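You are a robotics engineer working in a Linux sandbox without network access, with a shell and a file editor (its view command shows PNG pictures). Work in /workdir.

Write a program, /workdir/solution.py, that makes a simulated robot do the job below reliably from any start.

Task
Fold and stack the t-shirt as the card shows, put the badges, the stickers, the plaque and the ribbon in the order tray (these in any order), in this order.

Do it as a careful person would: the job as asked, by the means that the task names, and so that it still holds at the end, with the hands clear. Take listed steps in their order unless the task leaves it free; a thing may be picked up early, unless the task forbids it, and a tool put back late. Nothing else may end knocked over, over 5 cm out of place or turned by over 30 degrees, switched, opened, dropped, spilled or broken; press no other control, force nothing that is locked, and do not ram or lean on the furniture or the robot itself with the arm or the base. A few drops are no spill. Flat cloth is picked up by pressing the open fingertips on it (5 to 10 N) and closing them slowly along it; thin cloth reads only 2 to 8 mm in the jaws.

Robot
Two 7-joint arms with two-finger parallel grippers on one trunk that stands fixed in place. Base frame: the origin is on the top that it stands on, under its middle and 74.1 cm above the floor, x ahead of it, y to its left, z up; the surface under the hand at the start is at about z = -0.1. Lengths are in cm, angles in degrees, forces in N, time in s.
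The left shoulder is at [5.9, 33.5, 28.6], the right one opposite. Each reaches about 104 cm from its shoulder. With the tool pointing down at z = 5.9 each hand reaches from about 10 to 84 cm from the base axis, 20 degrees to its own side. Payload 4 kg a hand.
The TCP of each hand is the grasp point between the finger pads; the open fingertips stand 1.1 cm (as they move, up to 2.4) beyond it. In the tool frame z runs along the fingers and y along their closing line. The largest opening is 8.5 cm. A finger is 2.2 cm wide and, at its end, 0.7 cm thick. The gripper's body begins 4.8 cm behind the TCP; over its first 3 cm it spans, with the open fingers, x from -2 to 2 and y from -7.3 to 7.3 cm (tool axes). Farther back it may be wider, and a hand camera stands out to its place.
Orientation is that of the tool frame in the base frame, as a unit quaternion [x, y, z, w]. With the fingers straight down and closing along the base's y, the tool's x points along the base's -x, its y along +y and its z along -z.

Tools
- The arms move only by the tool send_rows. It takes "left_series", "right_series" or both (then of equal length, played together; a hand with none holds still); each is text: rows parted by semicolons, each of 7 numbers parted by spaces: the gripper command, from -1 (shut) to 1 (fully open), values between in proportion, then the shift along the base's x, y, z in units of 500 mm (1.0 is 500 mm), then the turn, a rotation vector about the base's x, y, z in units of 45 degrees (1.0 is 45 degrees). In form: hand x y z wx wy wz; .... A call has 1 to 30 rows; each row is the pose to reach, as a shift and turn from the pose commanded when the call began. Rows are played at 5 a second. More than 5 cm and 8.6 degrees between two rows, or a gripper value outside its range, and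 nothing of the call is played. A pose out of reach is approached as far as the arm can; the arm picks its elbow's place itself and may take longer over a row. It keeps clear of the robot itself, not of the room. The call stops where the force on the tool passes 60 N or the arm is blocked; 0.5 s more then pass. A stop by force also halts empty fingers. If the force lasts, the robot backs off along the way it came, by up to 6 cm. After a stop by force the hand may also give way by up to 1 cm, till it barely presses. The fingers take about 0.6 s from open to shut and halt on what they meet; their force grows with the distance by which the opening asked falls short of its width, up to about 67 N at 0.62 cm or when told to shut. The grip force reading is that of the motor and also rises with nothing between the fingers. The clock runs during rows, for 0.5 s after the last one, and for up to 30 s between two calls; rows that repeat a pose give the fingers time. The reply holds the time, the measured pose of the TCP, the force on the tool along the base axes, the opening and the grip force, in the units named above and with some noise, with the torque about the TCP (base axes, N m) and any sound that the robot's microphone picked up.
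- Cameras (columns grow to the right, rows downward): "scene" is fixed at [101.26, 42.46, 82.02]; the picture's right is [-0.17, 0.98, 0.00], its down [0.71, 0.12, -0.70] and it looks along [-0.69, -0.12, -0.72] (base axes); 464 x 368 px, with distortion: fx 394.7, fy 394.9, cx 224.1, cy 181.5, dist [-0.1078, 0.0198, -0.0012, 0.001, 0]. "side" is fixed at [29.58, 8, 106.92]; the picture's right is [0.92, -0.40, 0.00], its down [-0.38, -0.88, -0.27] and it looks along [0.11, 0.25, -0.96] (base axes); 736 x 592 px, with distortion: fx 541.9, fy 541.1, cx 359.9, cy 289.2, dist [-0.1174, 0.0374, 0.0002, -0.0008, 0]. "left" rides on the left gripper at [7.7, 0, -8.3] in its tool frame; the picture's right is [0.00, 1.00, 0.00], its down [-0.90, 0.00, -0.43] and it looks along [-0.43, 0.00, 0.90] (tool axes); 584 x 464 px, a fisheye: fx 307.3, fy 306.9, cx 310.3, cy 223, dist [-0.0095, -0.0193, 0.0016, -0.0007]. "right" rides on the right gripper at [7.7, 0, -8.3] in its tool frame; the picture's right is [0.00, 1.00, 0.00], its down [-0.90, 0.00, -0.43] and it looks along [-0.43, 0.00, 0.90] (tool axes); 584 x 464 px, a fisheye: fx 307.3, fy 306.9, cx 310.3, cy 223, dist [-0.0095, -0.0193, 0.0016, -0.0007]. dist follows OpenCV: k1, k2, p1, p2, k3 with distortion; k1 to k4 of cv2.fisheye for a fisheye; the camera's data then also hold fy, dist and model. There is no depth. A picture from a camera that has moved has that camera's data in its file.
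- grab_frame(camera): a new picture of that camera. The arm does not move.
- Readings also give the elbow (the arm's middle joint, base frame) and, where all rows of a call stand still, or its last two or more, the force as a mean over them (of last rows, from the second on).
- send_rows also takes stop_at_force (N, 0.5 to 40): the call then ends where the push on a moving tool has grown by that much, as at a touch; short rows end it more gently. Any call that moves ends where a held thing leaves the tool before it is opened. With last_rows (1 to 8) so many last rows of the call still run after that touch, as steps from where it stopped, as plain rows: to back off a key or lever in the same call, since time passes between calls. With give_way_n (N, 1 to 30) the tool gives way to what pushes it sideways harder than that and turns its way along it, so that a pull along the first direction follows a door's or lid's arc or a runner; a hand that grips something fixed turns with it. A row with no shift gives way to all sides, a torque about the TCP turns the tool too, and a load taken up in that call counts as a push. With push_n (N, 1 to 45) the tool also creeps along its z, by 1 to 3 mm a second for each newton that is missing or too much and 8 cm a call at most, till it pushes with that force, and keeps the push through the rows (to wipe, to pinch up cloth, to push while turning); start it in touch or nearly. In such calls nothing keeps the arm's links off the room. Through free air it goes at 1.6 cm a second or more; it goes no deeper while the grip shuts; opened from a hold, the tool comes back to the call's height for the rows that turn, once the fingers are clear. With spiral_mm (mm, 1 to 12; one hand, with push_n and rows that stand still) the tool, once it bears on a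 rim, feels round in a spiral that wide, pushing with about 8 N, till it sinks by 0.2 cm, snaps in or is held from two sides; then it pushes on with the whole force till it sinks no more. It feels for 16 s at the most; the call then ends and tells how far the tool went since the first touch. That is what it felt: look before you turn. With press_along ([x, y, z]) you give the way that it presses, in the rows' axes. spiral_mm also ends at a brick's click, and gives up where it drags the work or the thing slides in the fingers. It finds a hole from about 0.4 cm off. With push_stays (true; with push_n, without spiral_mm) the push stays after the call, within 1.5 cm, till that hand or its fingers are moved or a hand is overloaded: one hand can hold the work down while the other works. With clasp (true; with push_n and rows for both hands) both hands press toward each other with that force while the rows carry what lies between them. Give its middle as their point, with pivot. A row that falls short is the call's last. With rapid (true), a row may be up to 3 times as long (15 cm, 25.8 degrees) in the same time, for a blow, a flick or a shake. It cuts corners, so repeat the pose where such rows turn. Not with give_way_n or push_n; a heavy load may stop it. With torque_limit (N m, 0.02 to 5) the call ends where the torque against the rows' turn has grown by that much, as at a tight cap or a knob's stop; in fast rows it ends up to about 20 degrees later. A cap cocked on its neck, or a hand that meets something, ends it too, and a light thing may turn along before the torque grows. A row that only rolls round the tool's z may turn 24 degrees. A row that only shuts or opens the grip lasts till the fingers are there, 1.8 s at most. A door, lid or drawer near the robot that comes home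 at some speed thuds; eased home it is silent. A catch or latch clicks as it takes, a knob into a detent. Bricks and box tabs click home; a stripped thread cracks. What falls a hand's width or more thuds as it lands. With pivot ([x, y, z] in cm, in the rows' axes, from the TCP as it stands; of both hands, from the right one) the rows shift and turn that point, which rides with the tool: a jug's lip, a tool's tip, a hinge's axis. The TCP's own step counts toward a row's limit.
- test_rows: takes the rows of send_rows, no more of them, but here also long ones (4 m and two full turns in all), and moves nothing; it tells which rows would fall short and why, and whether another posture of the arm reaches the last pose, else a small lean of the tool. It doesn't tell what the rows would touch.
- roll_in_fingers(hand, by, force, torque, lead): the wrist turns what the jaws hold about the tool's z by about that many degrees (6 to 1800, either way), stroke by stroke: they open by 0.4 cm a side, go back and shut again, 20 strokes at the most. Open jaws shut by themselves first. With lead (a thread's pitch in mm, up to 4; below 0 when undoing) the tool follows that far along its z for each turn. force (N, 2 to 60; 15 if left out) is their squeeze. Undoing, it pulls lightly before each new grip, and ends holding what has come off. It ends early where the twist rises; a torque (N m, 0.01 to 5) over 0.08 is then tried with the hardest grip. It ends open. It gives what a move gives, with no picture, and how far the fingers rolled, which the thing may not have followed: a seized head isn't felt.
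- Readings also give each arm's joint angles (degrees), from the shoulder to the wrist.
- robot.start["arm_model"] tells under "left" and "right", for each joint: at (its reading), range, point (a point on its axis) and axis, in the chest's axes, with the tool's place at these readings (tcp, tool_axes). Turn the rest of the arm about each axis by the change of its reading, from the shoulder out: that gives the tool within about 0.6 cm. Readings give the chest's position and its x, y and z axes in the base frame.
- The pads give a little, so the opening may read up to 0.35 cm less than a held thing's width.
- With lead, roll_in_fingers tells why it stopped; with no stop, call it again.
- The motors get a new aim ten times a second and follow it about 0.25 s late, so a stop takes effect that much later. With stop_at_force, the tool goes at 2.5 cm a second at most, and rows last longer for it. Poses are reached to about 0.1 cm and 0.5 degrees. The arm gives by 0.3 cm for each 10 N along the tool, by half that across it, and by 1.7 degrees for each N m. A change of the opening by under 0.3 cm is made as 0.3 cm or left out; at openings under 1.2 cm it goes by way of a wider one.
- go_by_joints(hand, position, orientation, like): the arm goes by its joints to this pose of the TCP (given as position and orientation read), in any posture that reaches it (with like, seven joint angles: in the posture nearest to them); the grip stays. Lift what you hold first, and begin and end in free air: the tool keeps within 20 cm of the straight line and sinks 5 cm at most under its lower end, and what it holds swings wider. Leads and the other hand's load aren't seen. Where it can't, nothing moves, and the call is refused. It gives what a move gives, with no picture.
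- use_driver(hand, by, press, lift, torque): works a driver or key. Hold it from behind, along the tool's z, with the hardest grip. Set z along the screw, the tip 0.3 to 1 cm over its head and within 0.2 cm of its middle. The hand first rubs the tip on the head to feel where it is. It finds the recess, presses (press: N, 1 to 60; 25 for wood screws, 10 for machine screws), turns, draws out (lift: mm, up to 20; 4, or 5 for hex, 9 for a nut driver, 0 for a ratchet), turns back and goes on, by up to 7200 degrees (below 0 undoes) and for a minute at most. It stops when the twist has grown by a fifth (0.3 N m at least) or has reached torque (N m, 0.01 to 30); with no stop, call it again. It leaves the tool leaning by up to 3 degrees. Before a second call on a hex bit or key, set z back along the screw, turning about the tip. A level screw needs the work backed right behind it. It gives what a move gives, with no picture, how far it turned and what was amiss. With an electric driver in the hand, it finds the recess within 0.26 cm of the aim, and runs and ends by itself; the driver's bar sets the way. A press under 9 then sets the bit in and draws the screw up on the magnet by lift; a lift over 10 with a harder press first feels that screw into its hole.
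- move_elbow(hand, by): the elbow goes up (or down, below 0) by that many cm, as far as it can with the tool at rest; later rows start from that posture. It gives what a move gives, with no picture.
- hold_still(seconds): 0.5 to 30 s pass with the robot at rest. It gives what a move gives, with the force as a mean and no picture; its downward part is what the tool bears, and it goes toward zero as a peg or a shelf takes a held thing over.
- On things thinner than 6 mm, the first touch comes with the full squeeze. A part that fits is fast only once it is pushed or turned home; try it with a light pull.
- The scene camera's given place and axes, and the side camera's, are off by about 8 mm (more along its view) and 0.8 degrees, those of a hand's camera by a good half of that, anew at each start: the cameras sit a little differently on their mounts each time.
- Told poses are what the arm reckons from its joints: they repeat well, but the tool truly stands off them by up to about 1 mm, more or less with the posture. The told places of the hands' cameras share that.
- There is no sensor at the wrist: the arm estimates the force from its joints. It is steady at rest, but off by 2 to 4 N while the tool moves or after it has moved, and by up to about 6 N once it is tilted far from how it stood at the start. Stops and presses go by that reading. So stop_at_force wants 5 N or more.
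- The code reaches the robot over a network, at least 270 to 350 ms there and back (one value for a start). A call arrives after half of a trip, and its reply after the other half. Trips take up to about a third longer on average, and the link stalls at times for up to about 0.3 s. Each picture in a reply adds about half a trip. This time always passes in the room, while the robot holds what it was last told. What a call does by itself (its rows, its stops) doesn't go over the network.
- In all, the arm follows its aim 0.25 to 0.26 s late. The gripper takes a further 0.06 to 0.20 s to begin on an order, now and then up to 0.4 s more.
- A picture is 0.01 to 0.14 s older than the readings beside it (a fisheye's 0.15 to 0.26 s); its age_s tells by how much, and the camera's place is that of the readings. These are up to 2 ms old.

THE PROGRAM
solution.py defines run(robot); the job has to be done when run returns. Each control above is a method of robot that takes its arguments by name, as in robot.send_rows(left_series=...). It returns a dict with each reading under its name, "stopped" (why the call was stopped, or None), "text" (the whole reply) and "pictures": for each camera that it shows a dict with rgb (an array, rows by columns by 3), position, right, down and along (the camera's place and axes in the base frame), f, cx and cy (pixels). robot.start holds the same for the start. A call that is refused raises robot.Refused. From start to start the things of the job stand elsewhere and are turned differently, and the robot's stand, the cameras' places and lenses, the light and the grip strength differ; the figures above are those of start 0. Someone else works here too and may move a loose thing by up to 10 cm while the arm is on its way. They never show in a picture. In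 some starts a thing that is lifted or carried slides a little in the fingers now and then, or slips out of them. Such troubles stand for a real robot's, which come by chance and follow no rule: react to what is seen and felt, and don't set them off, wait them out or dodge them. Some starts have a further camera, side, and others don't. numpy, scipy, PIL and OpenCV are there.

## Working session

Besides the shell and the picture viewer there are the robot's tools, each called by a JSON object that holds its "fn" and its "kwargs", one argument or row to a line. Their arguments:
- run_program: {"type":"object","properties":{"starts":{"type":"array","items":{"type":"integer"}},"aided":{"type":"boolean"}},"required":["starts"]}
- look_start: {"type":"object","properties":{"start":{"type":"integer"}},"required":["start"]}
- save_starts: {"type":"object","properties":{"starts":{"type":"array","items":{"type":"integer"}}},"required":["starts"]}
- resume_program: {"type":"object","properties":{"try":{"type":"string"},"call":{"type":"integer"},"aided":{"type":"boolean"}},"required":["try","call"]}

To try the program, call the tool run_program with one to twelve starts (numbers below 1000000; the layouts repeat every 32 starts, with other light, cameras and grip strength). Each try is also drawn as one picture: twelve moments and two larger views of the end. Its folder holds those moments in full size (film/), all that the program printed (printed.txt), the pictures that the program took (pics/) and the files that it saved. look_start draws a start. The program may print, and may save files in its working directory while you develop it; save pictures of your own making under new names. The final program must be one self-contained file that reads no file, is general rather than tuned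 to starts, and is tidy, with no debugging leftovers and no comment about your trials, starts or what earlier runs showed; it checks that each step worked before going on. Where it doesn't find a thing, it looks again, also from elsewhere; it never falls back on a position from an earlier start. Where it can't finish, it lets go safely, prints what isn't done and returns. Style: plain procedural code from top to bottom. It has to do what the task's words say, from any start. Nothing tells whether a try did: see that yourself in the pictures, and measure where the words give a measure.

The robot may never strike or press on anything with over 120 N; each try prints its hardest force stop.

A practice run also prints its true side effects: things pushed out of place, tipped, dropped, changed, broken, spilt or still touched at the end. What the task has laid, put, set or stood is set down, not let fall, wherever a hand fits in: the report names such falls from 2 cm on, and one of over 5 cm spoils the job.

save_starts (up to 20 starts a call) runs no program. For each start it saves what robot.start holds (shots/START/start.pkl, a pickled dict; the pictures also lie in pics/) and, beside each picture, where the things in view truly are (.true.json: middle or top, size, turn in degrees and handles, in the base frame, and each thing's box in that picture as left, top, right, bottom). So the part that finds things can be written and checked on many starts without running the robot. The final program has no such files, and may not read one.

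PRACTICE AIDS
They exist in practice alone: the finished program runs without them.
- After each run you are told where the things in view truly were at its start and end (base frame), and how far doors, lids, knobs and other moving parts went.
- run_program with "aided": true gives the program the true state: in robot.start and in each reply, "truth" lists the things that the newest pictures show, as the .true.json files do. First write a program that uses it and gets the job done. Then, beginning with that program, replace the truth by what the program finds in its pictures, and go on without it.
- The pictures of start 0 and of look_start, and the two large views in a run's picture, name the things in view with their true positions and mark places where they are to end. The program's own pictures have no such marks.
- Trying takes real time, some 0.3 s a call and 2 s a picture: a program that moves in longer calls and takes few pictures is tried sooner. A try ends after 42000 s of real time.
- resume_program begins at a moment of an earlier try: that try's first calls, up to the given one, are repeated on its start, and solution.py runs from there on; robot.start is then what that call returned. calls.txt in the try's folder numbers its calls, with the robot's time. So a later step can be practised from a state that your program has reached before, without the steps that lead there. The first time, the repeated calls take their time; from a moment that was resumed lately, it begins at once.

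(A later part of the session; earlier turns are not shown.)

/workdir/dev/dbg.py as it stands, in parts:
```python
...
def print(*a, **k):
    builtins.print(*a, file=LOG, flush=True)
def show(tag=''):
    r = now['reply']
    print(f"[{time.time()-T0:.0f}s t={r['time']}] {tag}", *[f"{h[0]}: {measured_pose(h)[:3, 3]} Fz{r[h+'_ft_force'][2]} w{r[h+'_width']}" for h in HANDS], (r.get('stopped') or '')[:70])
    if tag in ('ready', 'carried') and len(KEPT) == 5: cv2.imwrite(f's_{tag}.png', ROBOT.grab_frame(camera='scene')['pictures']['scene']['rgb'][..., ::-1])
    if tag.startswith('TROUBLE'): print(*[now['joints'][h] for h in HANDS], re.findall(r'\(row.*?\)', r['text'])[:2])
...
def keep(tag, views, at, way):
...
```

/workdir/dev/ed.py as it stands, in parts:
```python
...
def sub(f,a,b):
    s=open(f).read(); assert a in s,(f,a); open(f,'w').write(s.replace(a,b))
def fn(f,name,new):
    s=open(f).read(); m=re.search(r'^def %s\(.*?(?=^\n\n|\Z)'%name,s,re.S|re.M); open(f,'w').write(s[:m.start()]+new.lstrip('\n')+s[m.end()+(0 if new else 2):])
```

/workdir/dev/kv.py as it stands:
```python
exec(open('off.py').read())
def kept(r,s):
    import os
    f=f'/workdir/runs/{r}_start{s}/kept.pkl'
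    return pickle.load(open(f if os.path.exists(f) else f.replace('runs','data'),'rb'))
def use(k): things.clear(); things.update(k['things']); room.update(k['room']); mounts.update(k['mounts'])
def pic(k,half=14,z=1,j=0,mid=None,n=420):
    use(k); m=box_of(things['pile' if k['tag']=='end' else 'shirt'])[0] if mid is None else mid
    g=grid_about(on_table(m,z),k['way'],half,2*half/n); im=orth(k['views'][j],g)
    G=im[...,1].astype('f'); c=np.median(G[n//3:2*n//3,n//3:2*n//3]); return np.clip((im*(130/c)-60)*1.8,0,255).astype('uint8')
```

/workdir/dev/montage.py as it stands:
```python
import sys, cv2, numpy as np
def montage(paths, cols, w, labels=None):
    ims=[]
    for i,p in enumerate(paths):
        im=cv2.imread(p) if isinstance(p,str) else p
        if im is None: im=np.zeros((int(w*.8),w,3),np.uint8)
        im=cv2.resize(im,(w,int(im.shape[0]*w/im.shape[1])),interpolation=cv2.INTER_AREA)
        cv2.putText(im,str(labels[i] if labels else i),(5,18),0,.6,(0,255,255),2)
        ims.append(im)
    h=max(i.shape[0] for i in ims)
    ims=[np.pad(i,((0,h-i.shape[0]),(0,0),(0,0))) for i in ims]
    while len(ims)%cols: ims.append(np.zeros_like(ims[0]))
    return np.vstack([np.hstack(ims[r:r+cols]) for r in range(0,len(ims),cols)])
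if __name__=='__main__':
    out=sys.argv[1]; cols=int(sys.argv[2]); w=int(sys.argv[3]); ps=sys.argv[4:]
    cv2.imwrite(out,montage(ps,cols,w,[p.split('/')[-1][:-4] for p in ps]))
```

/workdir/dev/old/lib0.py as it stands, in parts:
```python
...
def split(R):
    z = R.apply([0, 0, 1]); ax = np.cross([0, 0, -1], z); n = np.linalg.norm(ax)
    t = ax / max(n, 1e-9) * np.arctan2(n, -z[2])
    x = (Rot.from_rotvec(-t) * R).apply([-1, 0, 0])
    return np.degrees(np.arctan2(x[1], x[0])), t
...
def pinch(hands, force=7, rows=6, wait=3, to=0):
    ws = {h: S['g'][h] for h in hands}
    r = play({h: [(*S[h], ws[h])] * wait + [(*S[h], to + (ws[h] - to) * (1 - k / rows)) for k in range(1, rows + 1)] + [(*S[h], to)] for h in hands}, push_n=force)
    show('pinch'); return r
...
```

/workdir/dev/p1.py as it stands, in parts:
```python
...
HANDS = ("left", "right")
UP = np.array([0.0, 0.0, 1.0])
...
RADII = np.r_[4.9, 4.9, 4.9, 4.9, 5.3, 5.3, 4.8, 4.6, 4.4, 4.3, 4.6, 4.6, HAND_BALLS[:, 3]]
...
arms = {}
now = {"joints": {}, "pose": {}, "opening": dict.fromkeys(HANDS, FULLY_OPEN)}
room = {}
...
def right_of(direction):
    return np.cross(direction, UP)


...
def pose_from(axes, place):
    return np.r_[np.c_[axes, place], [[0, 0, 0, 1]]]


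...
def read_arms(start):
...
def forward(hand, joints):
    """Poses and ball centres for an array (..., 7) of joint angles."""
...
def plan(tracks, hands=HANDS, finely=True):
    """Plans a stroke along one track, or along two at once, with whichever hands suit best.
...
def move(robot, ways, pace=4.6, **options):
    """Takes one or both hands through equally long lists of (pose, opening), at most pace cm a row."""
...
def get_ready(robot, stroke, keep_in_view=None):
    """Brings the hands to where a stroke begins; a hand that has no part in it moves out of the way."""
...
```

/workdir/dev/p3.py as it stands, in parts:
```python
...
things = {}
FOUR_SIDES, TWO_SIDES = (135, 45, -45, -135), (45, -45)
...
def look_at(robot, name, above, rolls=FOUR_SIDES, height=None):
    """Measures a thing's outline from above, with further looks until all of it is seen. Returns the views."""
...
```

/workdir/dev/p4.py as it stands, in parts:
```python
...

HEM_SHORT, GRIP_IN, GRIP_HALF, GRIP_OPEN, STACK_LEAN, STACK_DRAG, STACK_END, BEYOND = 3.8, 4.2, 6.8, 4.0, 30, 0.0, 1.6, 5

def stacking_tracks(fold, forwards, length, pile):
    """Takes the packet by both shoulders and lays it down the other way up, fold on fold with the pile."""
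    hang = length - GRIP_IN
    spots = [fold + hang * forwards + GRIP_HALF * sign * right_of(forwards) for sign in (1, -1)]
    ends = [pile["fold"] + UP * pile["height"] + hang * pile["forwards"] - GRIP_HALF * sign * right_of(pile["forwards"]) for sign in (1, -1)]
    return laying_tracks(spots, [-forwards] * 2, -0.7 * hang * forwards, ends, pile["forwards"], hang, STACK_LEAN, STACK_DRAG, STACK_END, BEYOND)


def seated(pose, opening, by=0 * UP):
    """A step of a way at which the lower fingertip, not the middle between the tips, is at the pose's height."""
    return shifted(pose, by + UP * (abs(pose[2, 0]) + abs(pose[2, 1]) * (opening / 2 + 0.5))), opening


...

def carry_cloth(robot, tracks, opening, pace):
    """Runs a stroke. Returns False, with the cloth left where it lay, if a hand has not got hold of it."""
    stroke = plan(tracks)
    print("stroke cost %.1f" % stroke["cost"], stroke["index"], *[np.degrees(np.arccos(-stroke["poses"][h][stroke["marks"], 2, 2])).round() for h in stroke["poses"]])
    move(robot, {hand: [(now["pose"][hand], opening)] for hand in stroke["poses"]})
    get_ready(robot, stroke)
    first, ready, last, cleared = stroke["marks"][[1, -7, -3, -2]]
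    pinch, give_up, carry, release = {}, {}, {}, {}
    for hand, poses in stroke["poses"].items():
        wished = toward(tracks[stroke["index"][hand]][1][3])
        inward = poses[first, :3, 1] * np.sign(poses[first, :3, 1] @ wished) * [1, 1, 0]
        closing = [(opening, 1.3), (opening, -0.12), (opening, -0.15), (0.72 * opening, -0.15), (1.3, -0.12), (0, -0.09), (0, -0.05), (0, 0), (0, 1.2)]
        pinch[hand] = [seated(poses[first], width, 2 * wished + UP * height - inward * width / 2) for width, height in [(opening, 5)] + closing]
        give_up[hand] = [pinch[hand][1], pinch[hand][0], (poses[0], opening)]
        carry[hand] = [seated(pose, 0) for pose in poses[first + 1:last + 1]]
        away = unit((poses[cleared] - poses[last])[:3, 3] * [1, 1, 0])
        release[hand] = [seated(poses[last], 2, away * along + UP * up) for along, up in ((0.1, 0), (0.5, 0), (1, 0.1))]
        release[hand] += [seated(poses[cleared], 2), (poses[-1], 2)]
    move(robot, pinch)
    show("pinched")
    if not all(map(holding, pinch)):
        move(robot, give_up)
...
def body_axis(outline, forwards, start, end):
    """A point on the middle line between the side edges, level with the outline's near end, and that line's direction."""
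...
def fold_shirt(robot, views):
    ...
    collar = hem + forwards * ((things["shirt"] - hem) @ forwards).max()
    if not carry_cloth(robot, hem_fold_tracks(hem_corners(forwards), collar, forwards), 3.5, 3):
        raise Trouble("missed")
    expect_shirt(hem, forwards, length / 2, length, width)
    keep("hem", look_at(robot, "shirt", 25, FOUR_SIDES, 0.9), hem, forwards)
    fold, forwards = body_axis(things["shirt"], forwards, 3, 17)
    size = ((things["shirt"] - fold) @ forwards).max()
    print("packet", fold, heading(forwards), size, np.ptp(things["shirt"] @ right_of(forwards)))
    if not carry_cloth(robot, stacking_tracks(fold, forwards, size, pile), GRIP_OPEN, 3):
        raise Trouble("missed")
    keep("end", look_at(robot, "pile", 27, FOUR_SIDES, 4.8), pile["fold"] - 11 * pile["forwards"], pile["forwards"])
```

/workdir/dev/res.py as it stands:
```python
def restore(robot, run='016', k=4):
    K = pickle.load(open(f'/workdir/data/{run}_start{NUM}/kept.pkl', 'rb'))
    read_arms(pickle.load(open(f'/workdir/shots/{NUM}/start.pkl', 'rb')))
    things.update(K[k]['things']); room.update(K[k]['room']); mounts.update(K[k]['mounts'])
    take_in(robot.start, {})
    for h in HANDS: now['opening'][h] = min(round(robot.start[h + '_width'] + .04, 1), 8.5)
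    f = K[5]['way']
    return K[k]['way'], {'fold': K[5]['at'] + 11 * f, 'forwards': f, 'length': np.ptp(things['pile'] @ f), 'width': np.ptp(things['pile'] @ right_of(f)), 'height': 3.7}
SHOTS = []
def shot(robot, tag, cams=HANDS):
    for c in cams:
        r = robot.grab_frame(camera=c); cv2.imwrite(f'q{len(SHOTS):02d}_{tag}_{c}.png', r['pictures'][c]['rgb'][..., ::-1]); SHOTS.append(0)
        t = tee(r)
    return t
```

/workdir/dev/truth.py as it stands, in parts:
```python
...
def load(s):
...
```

{"fn": "resume_program", "kwargs": {
  "try": "016_start13",
  "call": 127,
  "aided": true
}}

```text
start 13: the program ran to its end; ended at 410 s after 34 calls; force stops 0; side effects: tee is still touched; picture: runs/017_start13/film.png
truly, at the start (base frame, cm): green t-shirt middle [20.7, -1.1, 2.8], its own corners (two of the hem, then the upper outer ends) [[16.3, -7.7, -0.2], [20.0, -1.4, -0.2], [31.6, -3.1, -0.2], [11.3, -0.9, -0.2]], the middle of its top edge [27.6, 4.2, 0.2], 20% lying open; badges middle [38.2, -28.9, 1.1], turned 48.0 degrees; order tray top [59.6, -29.9, 0.1], turned -42.0 degrees; stickers middle [42.5, -36.8, 1.3], turned -50.0 degrees; plaque middle [49.9, -40.8, 0.7], turned 39.0 degrees; ribbon middle [54.2, -45.9, 1.1], turned 102.0 degrees; folded green t-shirt middle [29.9, -47.2, 2.7]; folded green t-shirt middle [29.8, -46.3, 0.7]; order tray middle [59.6, -29.9, 1.1], turned -42.0 degrees
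truly, at the end (base frame, cm): green t-shirt middle [28.1, 3.2, 1.9], its own corners (two of the hem, then the upper outer ends) [[36.3, 10.6, 6.6], [27.8, 13.4, 8.1], [30.3, 2.8, 0.9], [25.6, 6.5, 0.4]], the middle of its top edge [33.2, 12.8, 0.0], 27% lying open; badges middle [38.2, -28.9, 1.1], turned 48.0 degrees; order tray top [59.6, -29.9, 0.1], turned -42.0 degrees; stickers middle [42.5, -36.8, 1.3], turned -50.0 degrees; plaque middle [49.9, -40.8, 0.7], turned 39.0 degrees; ribbon middle [54.2, -45.9, 1.1], turned 102.0 degrees; order tray middle [59.6, -29.9, 1.1], turned -42.0 degrees
```

```bash
cd /workdir/dev; cat ../runs/017_start13/log.txt | cut -c1-900; python - <<'E'
from montage import montage
import cv2,glob
ps=sorted(glob.glob('/workdir/runs/017_start13/q*left.png'))+sorted(glob.glob('/workdir/runs/017_start13/q*right.png'))
cv2.imwrite('a.png',montage([cv2.imread(p)[150:400,185:435] for p in ps],6,310,[p.split('/')[-1][4:-4] for p in ps]))
E
```

```text
[{'name': 'green t-shirt', 'centre': [28.0, 3.1, 1.0], 'corners': [[15.6, -1.6, 0.6], [32.7, -8.8, 2.2], [40.6, 7.1, 0.7], [24.1, 16.1, 0.2]], 'top_z': 4.0, 'own_corners': [[34.7, 11.6, 0.8], [29.4, 13.8, 0.6], [30.4, 2.8, 0.8], [25.6, 6.5, 0.4]], 'lies_open': 0.27, 'neck': [33.2, 12.9, 0.0]}]
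[842s t=370.7] start l: [18.1 42.6 41.6] Fz1.6 w8.52 r: [28.   3.4 24.7] Fz-1.5 w8.52 
      [-1.5  2.4  1.1] [-1.7 -3.3  0.9] [-11.3   2.2   1.1] [-10.   -3.7   0.7] [-0.9  0.5  0.3] 4.0
[856s t=390.6] 5_5 l: [38.6  9.5  4.9] Fz1.7 w4.99 r: [26.2 15.2  4.8] Fz0.5 w5.04 
      [-1.5  2.4  1.1] [-1.7 -3.3  0.9] [-11.3   2.2   1.1] [-10.   -3.7   0.7] [-0.9  0.5  0.3] 4.0
[876s t=392.8] 5_-0.15 l: [38.6  9.3  0.1] Fz10.6 w5.16 r: [26.2 15.4 -0. ] Fz5.0 w5.09 
      [-1.3  2.5  0.5] [-1.7 -3.2  0.7] [-11.3   2.2   1.1] [-10.   -3.7   0.7] [-0.9  0.5  0.3] 3.4
[916s t=395.4] 3.5_-0.15 l: [38.3  8.6  0.1] Fz11.4 w3.67 r: [25.9 14.7  0.1] Fz7.5 w3.55 
      [-0.9  2.6  0.5] [-1.3 -3.2  0.7] [-10.9   2.4   1.1] [-9.6 -3.6  0.6] [-0.6  0.5  0.3] 3.4
[950s t=398.0] 2.3_-0.15 l: [38.1  8.2  0.1] Fz10.1 w2.59 r: [25.7 14.3  0.2] Fz8.8 w2.35 
      [-1.1  3.9  0.7] [-1.3 -3.3  0.7] [-10.7   2.4   1.1] [-9.5 -3.6  0.6] [-0.5  0.5  0.3] 3.5
[987s t=400.5] 1.3_-0.12 l: [38.1  7.9  0.2] Fz12.7 w1.68 r: [25.5 13.9  0.3] Fz8.8 w1.15 
      [-1.2  4.2  0.8] [-1.5 -4.1  1.4] [-10.8   2.3   1.1] [-9.5 -3.6  0.6] [-0.6  0.5  0.3] 3.5
[1026s t=403.1] 0_-0.05 l: [37.8  7.3  0.4] Fz17.3 w0.41 r: [25.3 13.4  0.3] Fz6.8 w0.31 
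      [-2.1  4.4  1.2] [-2.5 -4.3  1.2] [-11.4   2.2   1.1] [-9.8 -3.6  0.7] [-1.2  0.7  0.4] 3.4
[1053s t=405.2] 0_1.2 l: [37.5  7.3  1. ] Fz1.0 w0.41 r: [25.2 13.1  1. ] Fz0.0 w0.31 
      [-2.1  4.1  1.5] [-2.9 -4.8  1.4] [-11.5   2.2   1.1] [-10.   -3.6   0.7] [-1.3  0.7  0.4] 3.5
[1075s t=407.2] 0_4 l: [37.6  7.2  3.9] Fz1.5 w0.41 r: [25.2 13.   3.9] Fz-0.8 w0.31 
      [-1.8  4.1  3.1] [-2.8 -4.7  4.4] [-11.4   2.3   1.1] [-10.   -3.7   0.7] [-1.1  0.6  0.3] 5.8
[1098s t=409.3] 0_8 l: [37.6  7.2  7.9] Fz-0.4 w0.41 r: [25.2 13.1  7.9] Fz0.6 w0.31 
      [-1.7  4.3  6.9] [-2.8 -4.6  8.5] [-11.3   2.2   1.2] [-10.   -3.7   0.7] [-1.   0.5  0.3] 9.8
```

View /workdir/dev/a.png

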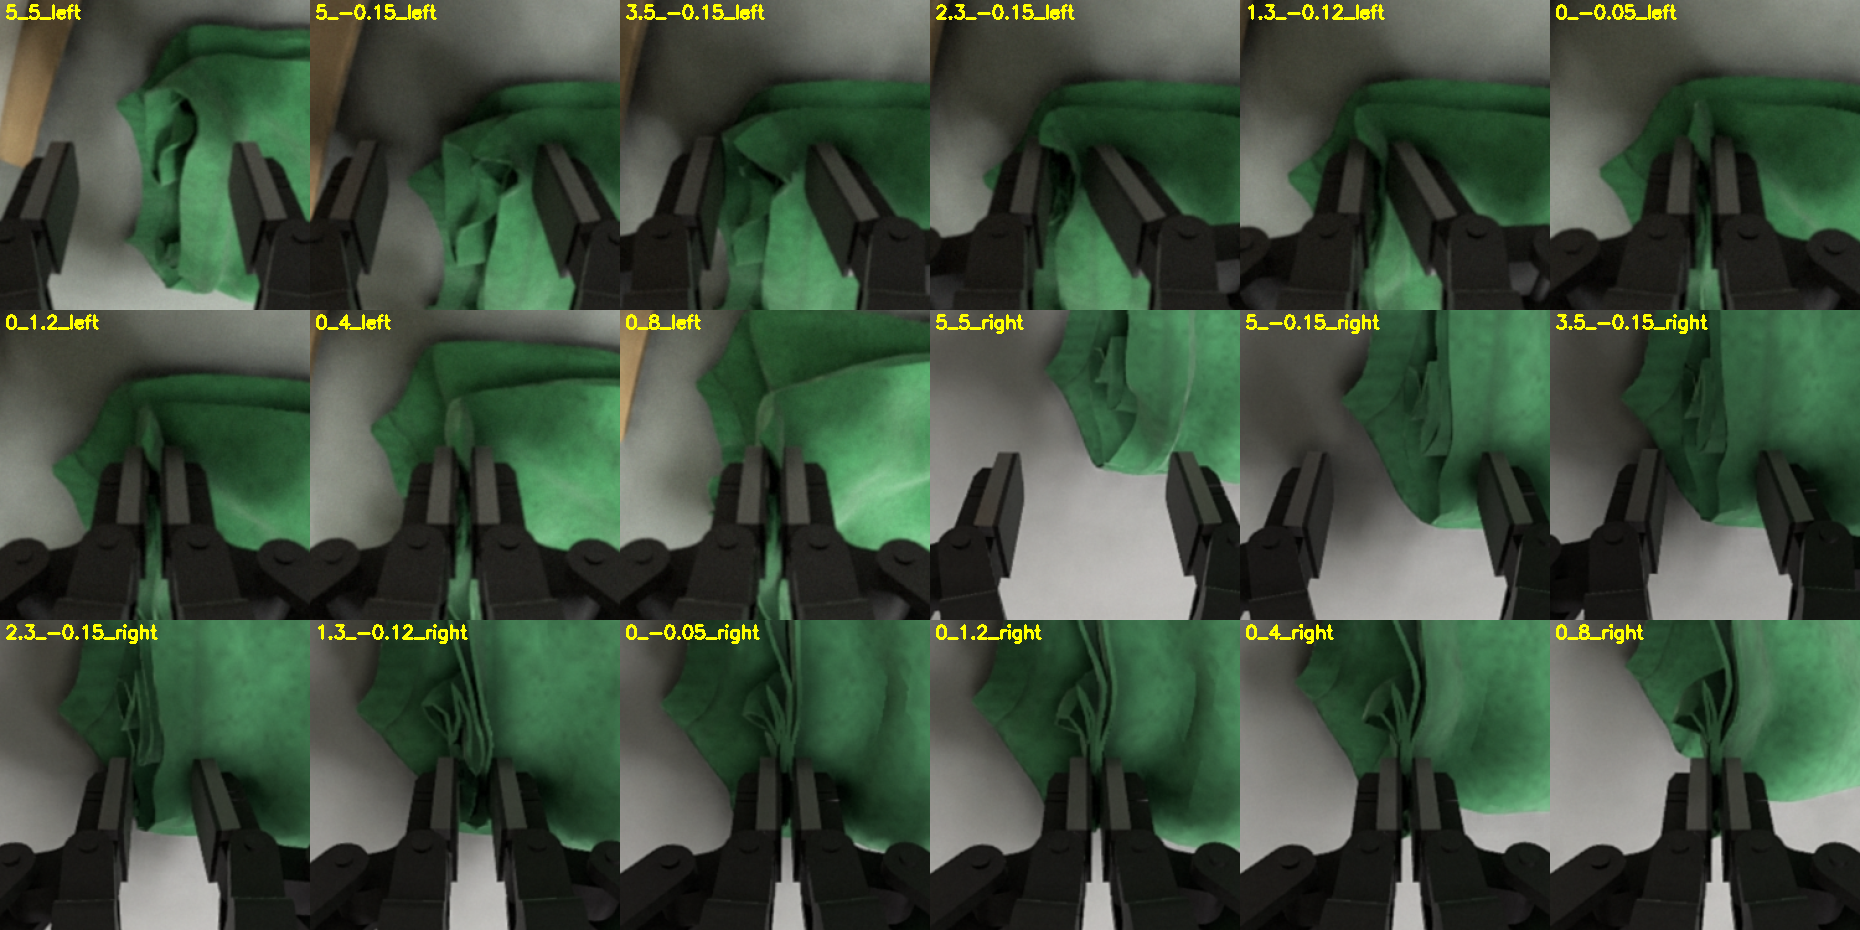

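```bash
cd /workdir/dev; cat truth.py; cat > t30.py <<'E'
exec(open('off.py').read())
import json
for s in S:
    d,T=load(s); read_arms(d)
    P=[t for f in glob.glob(f'/workdir/shots/{s}/pics/*.true.json') for t in (lambda j: j if isinstance(j,list) else j.get('things',j))(json.load(open(f))) if 'folded' in t['name']]
    if s==0: print(P[0], T['order tray'])
    if not P: print(s,'none'); continue
    c=np.array(max(P,key=lambda t:t['centre'][2])['centre'])
    print(s,c,[round(np.linalg.norm(c-arms[h]['foot']-UP*28.6)) for h in HANDS], end=' | ')
E
python t30.py
cat > e13.py <<'E'
THICK, GRIP_IN, OPEN = 0.55, 5.5, 7
def run2(robot):
    forwards, pile = restore(robot)
    fold, forwards = body_axis(things["shirt"], forwards, 3, 17)
    size = ((things["shirt"] - fold) @ forwards).max()
    A = np.array([forwards, right_of(forwards), UP]); top = fold + size * forwards
    def tr(tag, cams=('scene',)):
        t = shot(robot, tag, cams); show(tag)
        if t: print('     ', *[(np.array(p) - top) @ A.T for p in t['own_corners'] + [t['neck']]], t['top_z'])
    tracks = stacking_tracks(fold, forwards, size, pile); opening = OPEN
    stroke = plan(tracks)
    move(robot, {hand: [(now["pose"][hand], opening)] for hand in stroke["poses"]})
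    get_ready(robot, stroke)
    first = stroke['marks'][1]
    for group in [[(opening, 5), (opening, 1.3), (opening, -0.15), (opening, -0.15), (5.5, -.15), (4.3, -.15), (3.2, -0.15)], [(2.2, -0.15), (1.3, -0.15)], [(0, -0.15), (0, -0.15), (0, -.1), (0, 0), (0, 1.2)], [(0, 4), (0, 8)]]:
        way = {h: [] for h in HANDS}
        for width, height in group:
          for hand, poses in stroke["poses"].items():
            wished = -forwards
            inward = poses[first, :3, 1] * np.sign(poses[first, :3, 1] @ wished) * [1, 1, 0]
            R = Rotation.from_rotvec(right_of(inward) * np.arcsin(THICK / (max(width, .9) + .7))).as_matrix()
            way[hand] += [seated(pose_from(R @ poses[first, :3, :3], poses[first, :3, 3]), width, 2 * wished + UP * height - inward * width / 2)]
        move(robot, way)
        tr(f'{width}_{height}', ('left', 'right'))
E
bash mk.sh p1.py p2.py p3.py p4.py p5.py dbg.py res.py e13.py
cat > qm.py <<'E'
from montage import montage
import cv2,glob,sys
d=sorted(glob.glob('/workdir/runs/*'))[-1]; print(d); print(open(d+'/log.txt').read()[-2500:])
ps=sorted(glob.glob(d+'/q*left.png'))+sorted(glob.glob(d+'/q*right.png'))+sorted(glob.glob(d+'/q*_s*.png'))+sorted(glob.glob(d+'/k*.png'))
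cv2.imwrite('a.png',montage([cv2.imread(p)[130:400,165:455] if p[-5]=='t' else cv2.imread(p) for p in ps],int(sys.argv[1]),int(sys.argv[2]),[p.split('/')[-1][4:-4] for p in ps]))
E
```

```text
import json,glob,pickle,numpy as np
def load(s):
    d=pickle.load(open(f'/workdir/shots/{s}/start.pkl','rb'))
    T={}
    for f in glob.glob(f'/workdir/shots/{s}/pics/*.true.json'):
        for t in json.load(open(f))['things']:
            k=t['name']
            if 'centre' in t:
                if k.startswith('folded'): k='pileT' if t['centre'][2]>1.9 else 'pileB'
                T[k]=t
            else: T[k+'_top']=t
    return d,T
S=[s for s in range(32) if s not in (17,22)]
{'name': 'folded green t-shirt', 'centre': [57.1, 21.8, 2.9], 'corners': [[60.2, 9.0, 3.0], [70.1, 18.7, 2.9], [57.5, 34.6, 3.5], [44.3, 21.6, 3.7]], 'top_z': 4.0, 'box': [398, 264, 521, 376]} {'name': 'order tray', 'centre': [33.2, 52.4, 1.5], 'size': [22.6, 15.5, 3.2], 'yaw': 56.0, 'tilt': 0, 'foot_top_z': [-0.1, 3.1], 'box': [209, 37, 422, 219]}
0 [57.1 21.8  2.9] [58, 79] | 1 [ 33.5 -53.8   3. ] [95, 43] | 2 [ 32.6 -54.6   2.6] [95, 43] | 3 [ 31.  -50.5   2.1] [91, 40] | 4 [ 36.1 -48.9   2.8] [91, 43] | 5 [ 31.  -50.7   2.7] [91, 40] | 6 [ 32.8 -55.8   2.7] [96, 44] | 7 [ 29.3 -52.4   2.7] [92, 40] | 8 [ 36.4 -62.3   2.7] [103, 50] | 9 [ 28.2 -47.9   2.8] [88, 37] | 10 [ 36.8 -63.1   2.9] [104, 50] | 11 [ 13.1 -50.8   3. ] [88, 32] | 12 [ 34.2 -50.9   2.9] [92, 42] | 13 [ 29.9 -47.2   2.7] [88, 38] | 14 [ 31.5 -53.8   3. ] [94, 42] | 15 [ 43.  -52.7   2.8] [97, 49] | 16 [ 35.6 -59.1   2.8] [100, 47] | 18 [  2.7 -61.3   2.6] [98, 39] | 19 [ 44.2 -62.7   2.2] [106, 55] | 20 [ 41.5 -56.8   2.5] [100, 50] | 21 [ 48.3 -58.9   2.9] [104, 56] | 23 [ 32.7 -54.7   2.5] [95, 43] | 24 [ 40.9 -60.1   2.1] [103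, 52] | 25 [  6.8 -52.7   2.5] [90, 33] | 26 [59.1 30.   2.3] [59, 86] | 27 [ 34.5 -53.5   2.3] [95, 44] | 28 [ 24.4 -50.1   2.1] [89, 37] | 29 [ 33.1 -55.3   2.3] [96, 44] | 30 [ 33.3 -56.6   2.3] [97, 45] | 31 [ 40.1 -57.9   2.8] [100, 49] | 
```

{"fn": "resume_program", "kwargs": {
  "try": "016_start13",
  "call": 127,
  "aided": true
}}

```text
start 13: the program ran to its end; ended at 399 s after 17 calls; force stops 0; side effects: tee is still touched; picture: runs/018_start13/film.png
truly, at the start (base frame, cm): green t-shirt middle [20.7, -1.1, 2.8], its own corners (two of the hem, then the upper outer ends) [[16.3, -7.7, -0.2], [20.0, -1.4, -0.2], [31.6, -3.1, -0.2], [11.3, -0.9, -0.2]], the middle of its top edge [27.6, 4.2, 0.2], 20% lying open; badges middle [38.2, -28.9, 1.1], turned 48.0 degrees; order tray top [59.6, -29.9, 0.1], turned -42.0 degrees; stickers middle [42.5, -36.8, 1.3], turned -50.0 degrees; plaque middle [49.9, -40.8, 0.7], turned 39.0 degrees; ribbon middle [54.2, -45.9, 1.1], turned 102.0 degrees; folded green t-shirt middle [29.9, -47.2, 2.7]; folded green t-shirt middle [29.8, -46.3, 0.7]; order tray middle [59.6, -29.9, 1.1], turned -42.0 degrees
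truly, at the end (base frame, cm): green t-shirt middle [27.7, 4.3, 3.0], its own corners (two of the hem, then the upper outer ends) [[36.3, 9.2, 8.9], [27.4, 13.4, 8.1], [30.2, 5.0, 1.3], [25.2, 7.6, 3.0]], the middle of its top edge [30.2, 13.5, 4.1], 25% lying open; badges middle [38.2, -28.9, 1.1], turned 48.0 degrees; order tray top [59.6, -29.9, 0.1], turned -42.0 degrees; stickers middle [42.5, -36.8, 1.3], turned -50.0 degrees; plaque middle [49.9, -40.8, 0.7], turned 39.0 degrees; ribbon middle [54.2, -45.9, 1.1], turned 102.0 degrees; order tray middle [59.6, -29.9, 1.1], turned -42.0 degrees
```

```bash
cd /workdir/dev; python qm.py 4 300
```

```text
/workdir/runs/018_start13
[52s t=390.0] 3.2_-0.15 l: [37.7  7.5  0.2] Fz7.3 w3.17 r: [25.3 13.3  0.1] Fz1.0 w3.12 
      [-1.4  2.9  0.8] [-1.9 -3.6  0.7] [-11.4   2.3   1.1] [-10.   -3.6   0.7] [-1.   0.3  0.3] 3.4
[89s t=392.6] 1.3_-0.15 l: [37.4  6.7  0.3] Fz9.2 w1.37 r: [24.9 12.5  0.1] Fz3.2 w1.27 
      [-2.1  4.   1. ] [-2.4 -4.3  0.9] [-11.6   2.3   1.1] [-10.3  -3.6   0.7] [-1.8  0.1  0.2] 3.3
[127s t=395.3] 0_1.2 l: [36.9  6.1  1.2] Fz2.0 w0.6 r: [24.6 11.8  1.2] Fz0.3 w0.67 
      [-2.9  4.5  2. ] [-3.  -4.7  1.7] [-11.8   2.2   1.1] [-10.5  -3.7   0.7] [-2.5 -0.4  0.4] 4.3
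[155s t=397.5] 0_8 l: [37.   6.1  8. ] Fz1.3 w0.6 r: [24.6 11.9  8.1] Fz-0.8 w0.67 
      [-3.   4.9  9.2] [-2.9 -4.9  8.4] [-9.4  1.1  1.6] [-9.1 -4.5  3.3] [-1.7 -2.5  4.4] 11.1
```

View /workdir/dev/a.png

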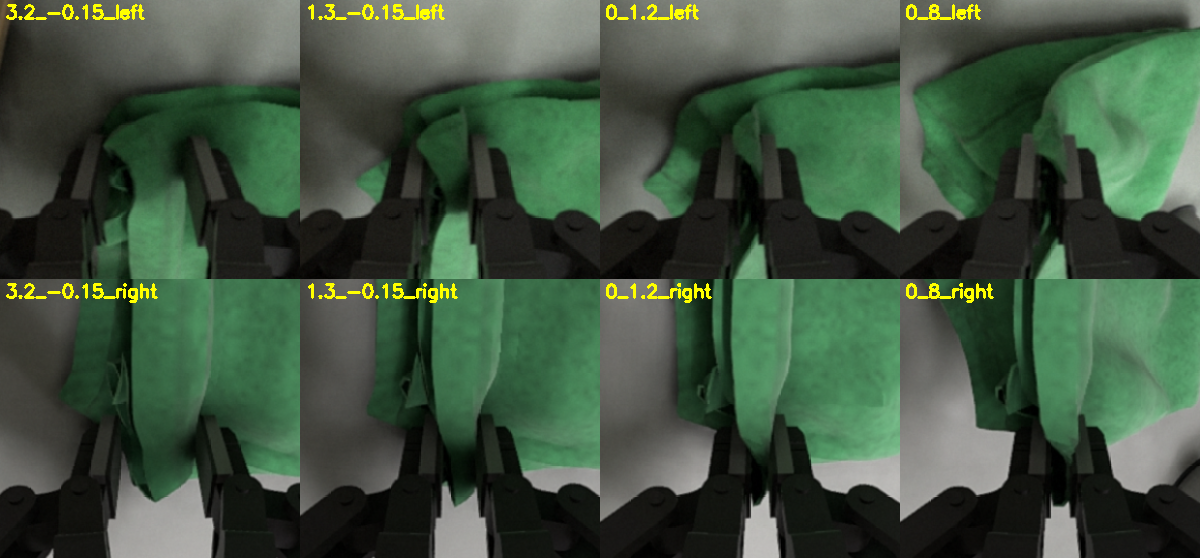

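```bash
cd /workdir/dev; cat ed.py; python - <<'E'
from ed import *
fn('p4.py','seated','''def seated(pose, opening, by=0 * UP, tipped=0 * UP):
    """A step of a way at which the lower fingertip, not the middle between the tips, is at the pose's height."""
    axes = Rotation.from_rotvec(tipped).as_matrix() @ pose[:3, :3]
    return pose_from(axes, pose[:3, 3] + by + UP * (abs(axes[2, 0]) + abs(axes[2, 1]) * (opening / 2 + 0.5))), opening
''')
sub('p4.py','def carry_cloth(robot, tracks, opening, pace):','def carry_cloth(robot, tracks, opening, pace, thickness=0.0):')
sub('p4.py','''        closing = [(opening, 1.3), (opening, -0.12), (opening, -0.15), (0.72 * opening, -0.15), (1.3, -0.12), (0, -0.09), (0, -0.05), (0, 0), (0, 1.2)]
        pinch[hand] = [seated(poses[first], width, 2 * wished + UP * height - inward * width / 2) for width, height in [(opening, 5)] + closing]
''','''        closing = [(opening, 5), (opening, 1.3), (opening, -0.12)] + [(width, -0.15 - PRESS * thickness) for width in np.linspace(opening, 1.3, round(0.8 * opening + 0.2))]
        pinch[hand] = [seated(poses[first], width, 2 * wished + UP * height - inward * width / 2, right_of(inward) * min(thickness / (width + 0.7), MAX_TIP))
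                       for width, height in closing + [(0, -0.09), (0, -0.05), (0, 0), (0, 1.2)]]
''')
sub('p4.py','HEM_SHORT, GRIP_IN,','THICK, PRESS, MAX_TIP = 0.85, 0.1, 0.45\nHEM_SHORT, GRIP_IN,')
sub('p4.py','GRIP_OPEN, 3):','GRIP_OPEN, 3, THICK):')
E
cat > e14.py <<'E'
GRIP_IN, GRIP_OPEN = 5.5, 7
def run2(robot):
    global show
    forwards, pile = restore(robot)
    fold, forwards = body_axis(things["shirt"], forwards, 3, 17)
    size = ((things["shirt"] - fold) @ forwards).max()
    old = show
    def show(tag=''):
        old(tag)
        if tag in ('pinched', 'ready', 'carried'): shot(robot, tag, HANDS + ('scene',) * (tag != 'pinched'))
    carry_cloth(robot, stacking_tracks(fold, forwards, size, pile), GRIP_OPEN, 3, THICK)
    keep("end", look_at(robot, "pile", 27, TWO_SIDES, 4.8), pile["fold"] - 11 * pile["forwards"], pile["forwards"])
E
bash mk.sh p1.py p2.py p3.py p4.py p5.py dbg.py res.py e14.py
```

```text
import re
def sub(f,a,b):
    s=open(f).read(); assert a in s,(f,a); open(f,'w').write(s.replace(a,b))
def fn(f,name,new):
    s=open(f).read(); m=re.search(r'^def %s\(.*?(?=^\n\n|\Z)'%name,s,re.S|re.M); open(f,'w').write(s[:m.start()]+new.lstrip('\n')+s[m.end()+(0 if new else 2):])
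```

{"fn": "resume_program", "kwargs": {
  "try": "016_start13",
  "call": 127,
  "aided": true
}}

```text
start 13: the program ran to its end; ended at 392 s after 6 calls; force stops 0; side effects: tee is still touched; picture: runs/019_start13/film.png
truly, at the start (base frame, cm): green t-shirt middle [20.7, -1.1, 2.8], its own corners (two of the hem, then the upper outer ends) [[16.3, -7.7, -0.2], [20.0, -1.4, -0.2], [31.6, -3.1, -0.2], [11.3, -0.9, -0.2]], the middle of its top edge [27.6, 4.2, 0.2], 20% lying open; badges middle [38.2, -28.9, 1.1], turned 48.0 degrees; order tray top [59.6, -29.9, 0.1], turned -42.0 degrees; stickers middle [42.5, -36.8, 1.3], turned -50.0 degrees; plaque middle [49.9, -40.8, 0.7], turned 39.0 degrees; ribbon middle [54.2, -45.9, 1.1], turned 102.0 degrees; folded green t-shirt middle [29.9, -47.2, 2.7]; folded green t-shirt middle [29.8, -46.3, 0.7]; order tray middle [59.6, -29.9, 1.1], turned -42.0 degrees
truly, at the end (base frame, cm): green t-shirt middle [27.6, 2.4, 1.0], its own corners (two of the hem, then the upper outer ends) [[35.8, 9.2, 0.8], [28.0, 12.9, 0.7], [29.9, 2.1, 0.8], [25.1, 5.8, 0.4]], the middle of its top edge [32.0, 11.6, 0.1], 26% lying open; badges middle [38.2, -28.9, 1.1], turned 48.0 degrees; order tray top [59.6, -29.9, 0.1], turned -42.0 degrees; stickers middle [42.5, -36.8, 1.3], turned -50.0 degrees; plaque middle [49.9, -40.8, 0.7], turned 39.0 degrees; ribbon middle [54.2, -45.9, 1.1], turned 102.0 degrees; order tray middle [59.6, -29.9, 1.1], turned -42.0 degrees
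```

```bash
cd /workdir/dev; python qm.py 5 340
```

```text
/workdir/runs/019_start13
stroke cost 1.5 {'left': 0, 'right': 1} [ 8.  8. 12. 14. 18. 45. 45. 43. 44. 43. 41. 45.] [ 8.  7.  5. 19.  3. 16. 17. 18. 23. 25. 23. 19.]
[56s t=391.6] TROUBLE stopped in row 15 (left hand): the arm was blocked (upper arm on something outside); the commanded pose is now the measured one l: [37.1  5.7  0.7] Fz2.0 w0.43 r: [24.8 11.9  0.3] Fz3.2 w0.72 stopped in row 15 (left hand): the arm was blocked (upper arm on somet
[  1.9  49.4 -30.  107.1  -4.2  36.1   7.3] [  64.2   63.8  -14.9   61.5   16.9   83.2 -103.7] []
Traceback (most recent call last):
  File "/workdir/dev/qm.py", line 5, in <module>
    cv2.imwrite('a.png',montage([cv2.imread(p)[130:400,165:455] if p[-5]=='t' else cv2.imread(p) for p in ps],int(sys.argv[1]),int(sys.argv[2]),[p.split('/')[-1][4:-4] for p in ps]))
                        ~~~~~~~^^^^^^^^^^^^^^^^^^^^^^^^^^^^^^^^^^^^^^^^^^^^^^^^^^^^^^^^^^^^^^^^^^^^^^^^^^^^^^^^^^^^^^^^^^^^^^^^^^^^^^^^^^^^^^^^^^^^^^^^^^^^^^^^^^^^^^^^^^^^^^^^^^^^^^
  File "/workdir/dev/montage.py", line 10, in montage
    h=max(i.shape[0] for i in ims)
ValueError: max() iterable argument is empty
```

View /workdir/dev/a.png

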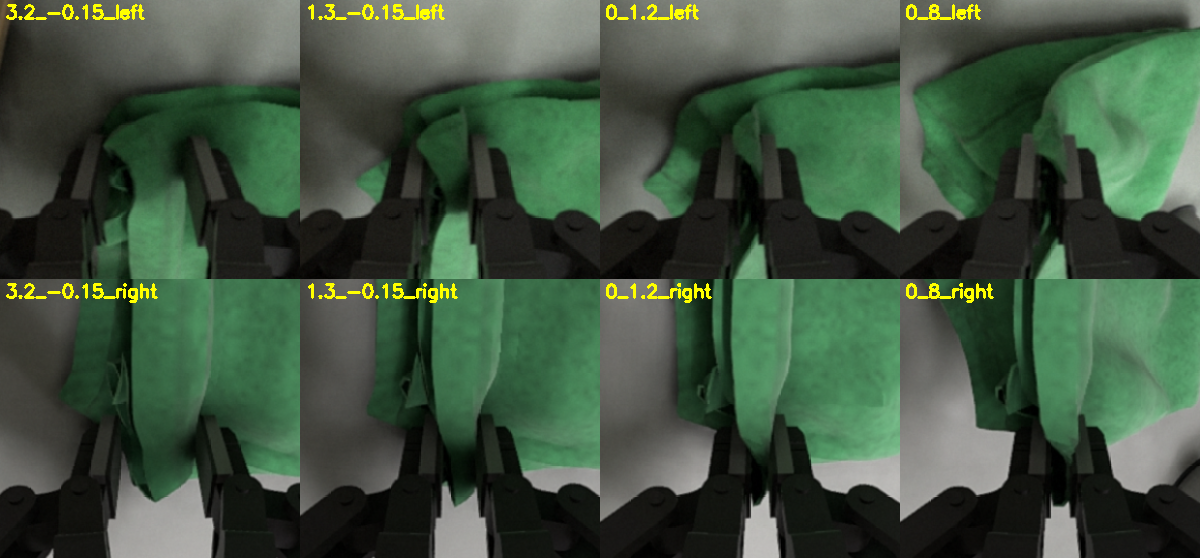

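```bash
cd /workdir/dev; cat > t31.py <<'E'
exec(open('kv.py').read())
d=load(13)[0]; read_arms(d); use(kept('016',13)[4])
q=np.array([1.9,49.4,-30,107.1,-4.2,36.1,7.3]); b=forward('left',q)[1]
for n,o in room['obstacles'].items():
    g=np.linalg.norm(b[:,None]-o[:,:3],axis=-1)-RADII[:,None]-o[:,3]; k=g.min(1).argmin(); print(n,k,g.min(),b[k])
print(room['card'][[0,11]],room['back'])
E
python t31.py; ls ../runs/019_start13/film | tail -4
```

```text
robot 0 3.6793036761612363 [17.8 33.1 38.7]
card 11 -0.14569656663675978 [47.4 18.1 30. ]
wall 5 -3.194360764042358 [38.6 34.5 55.3]
[[ 34.2  19.1   0. ]
 [ 63.9 -14.3   0. ]] [ 0.7  0.7 -0. ]
08_392s.png
09_392s.png
10_392s.png
11_392s.png
```

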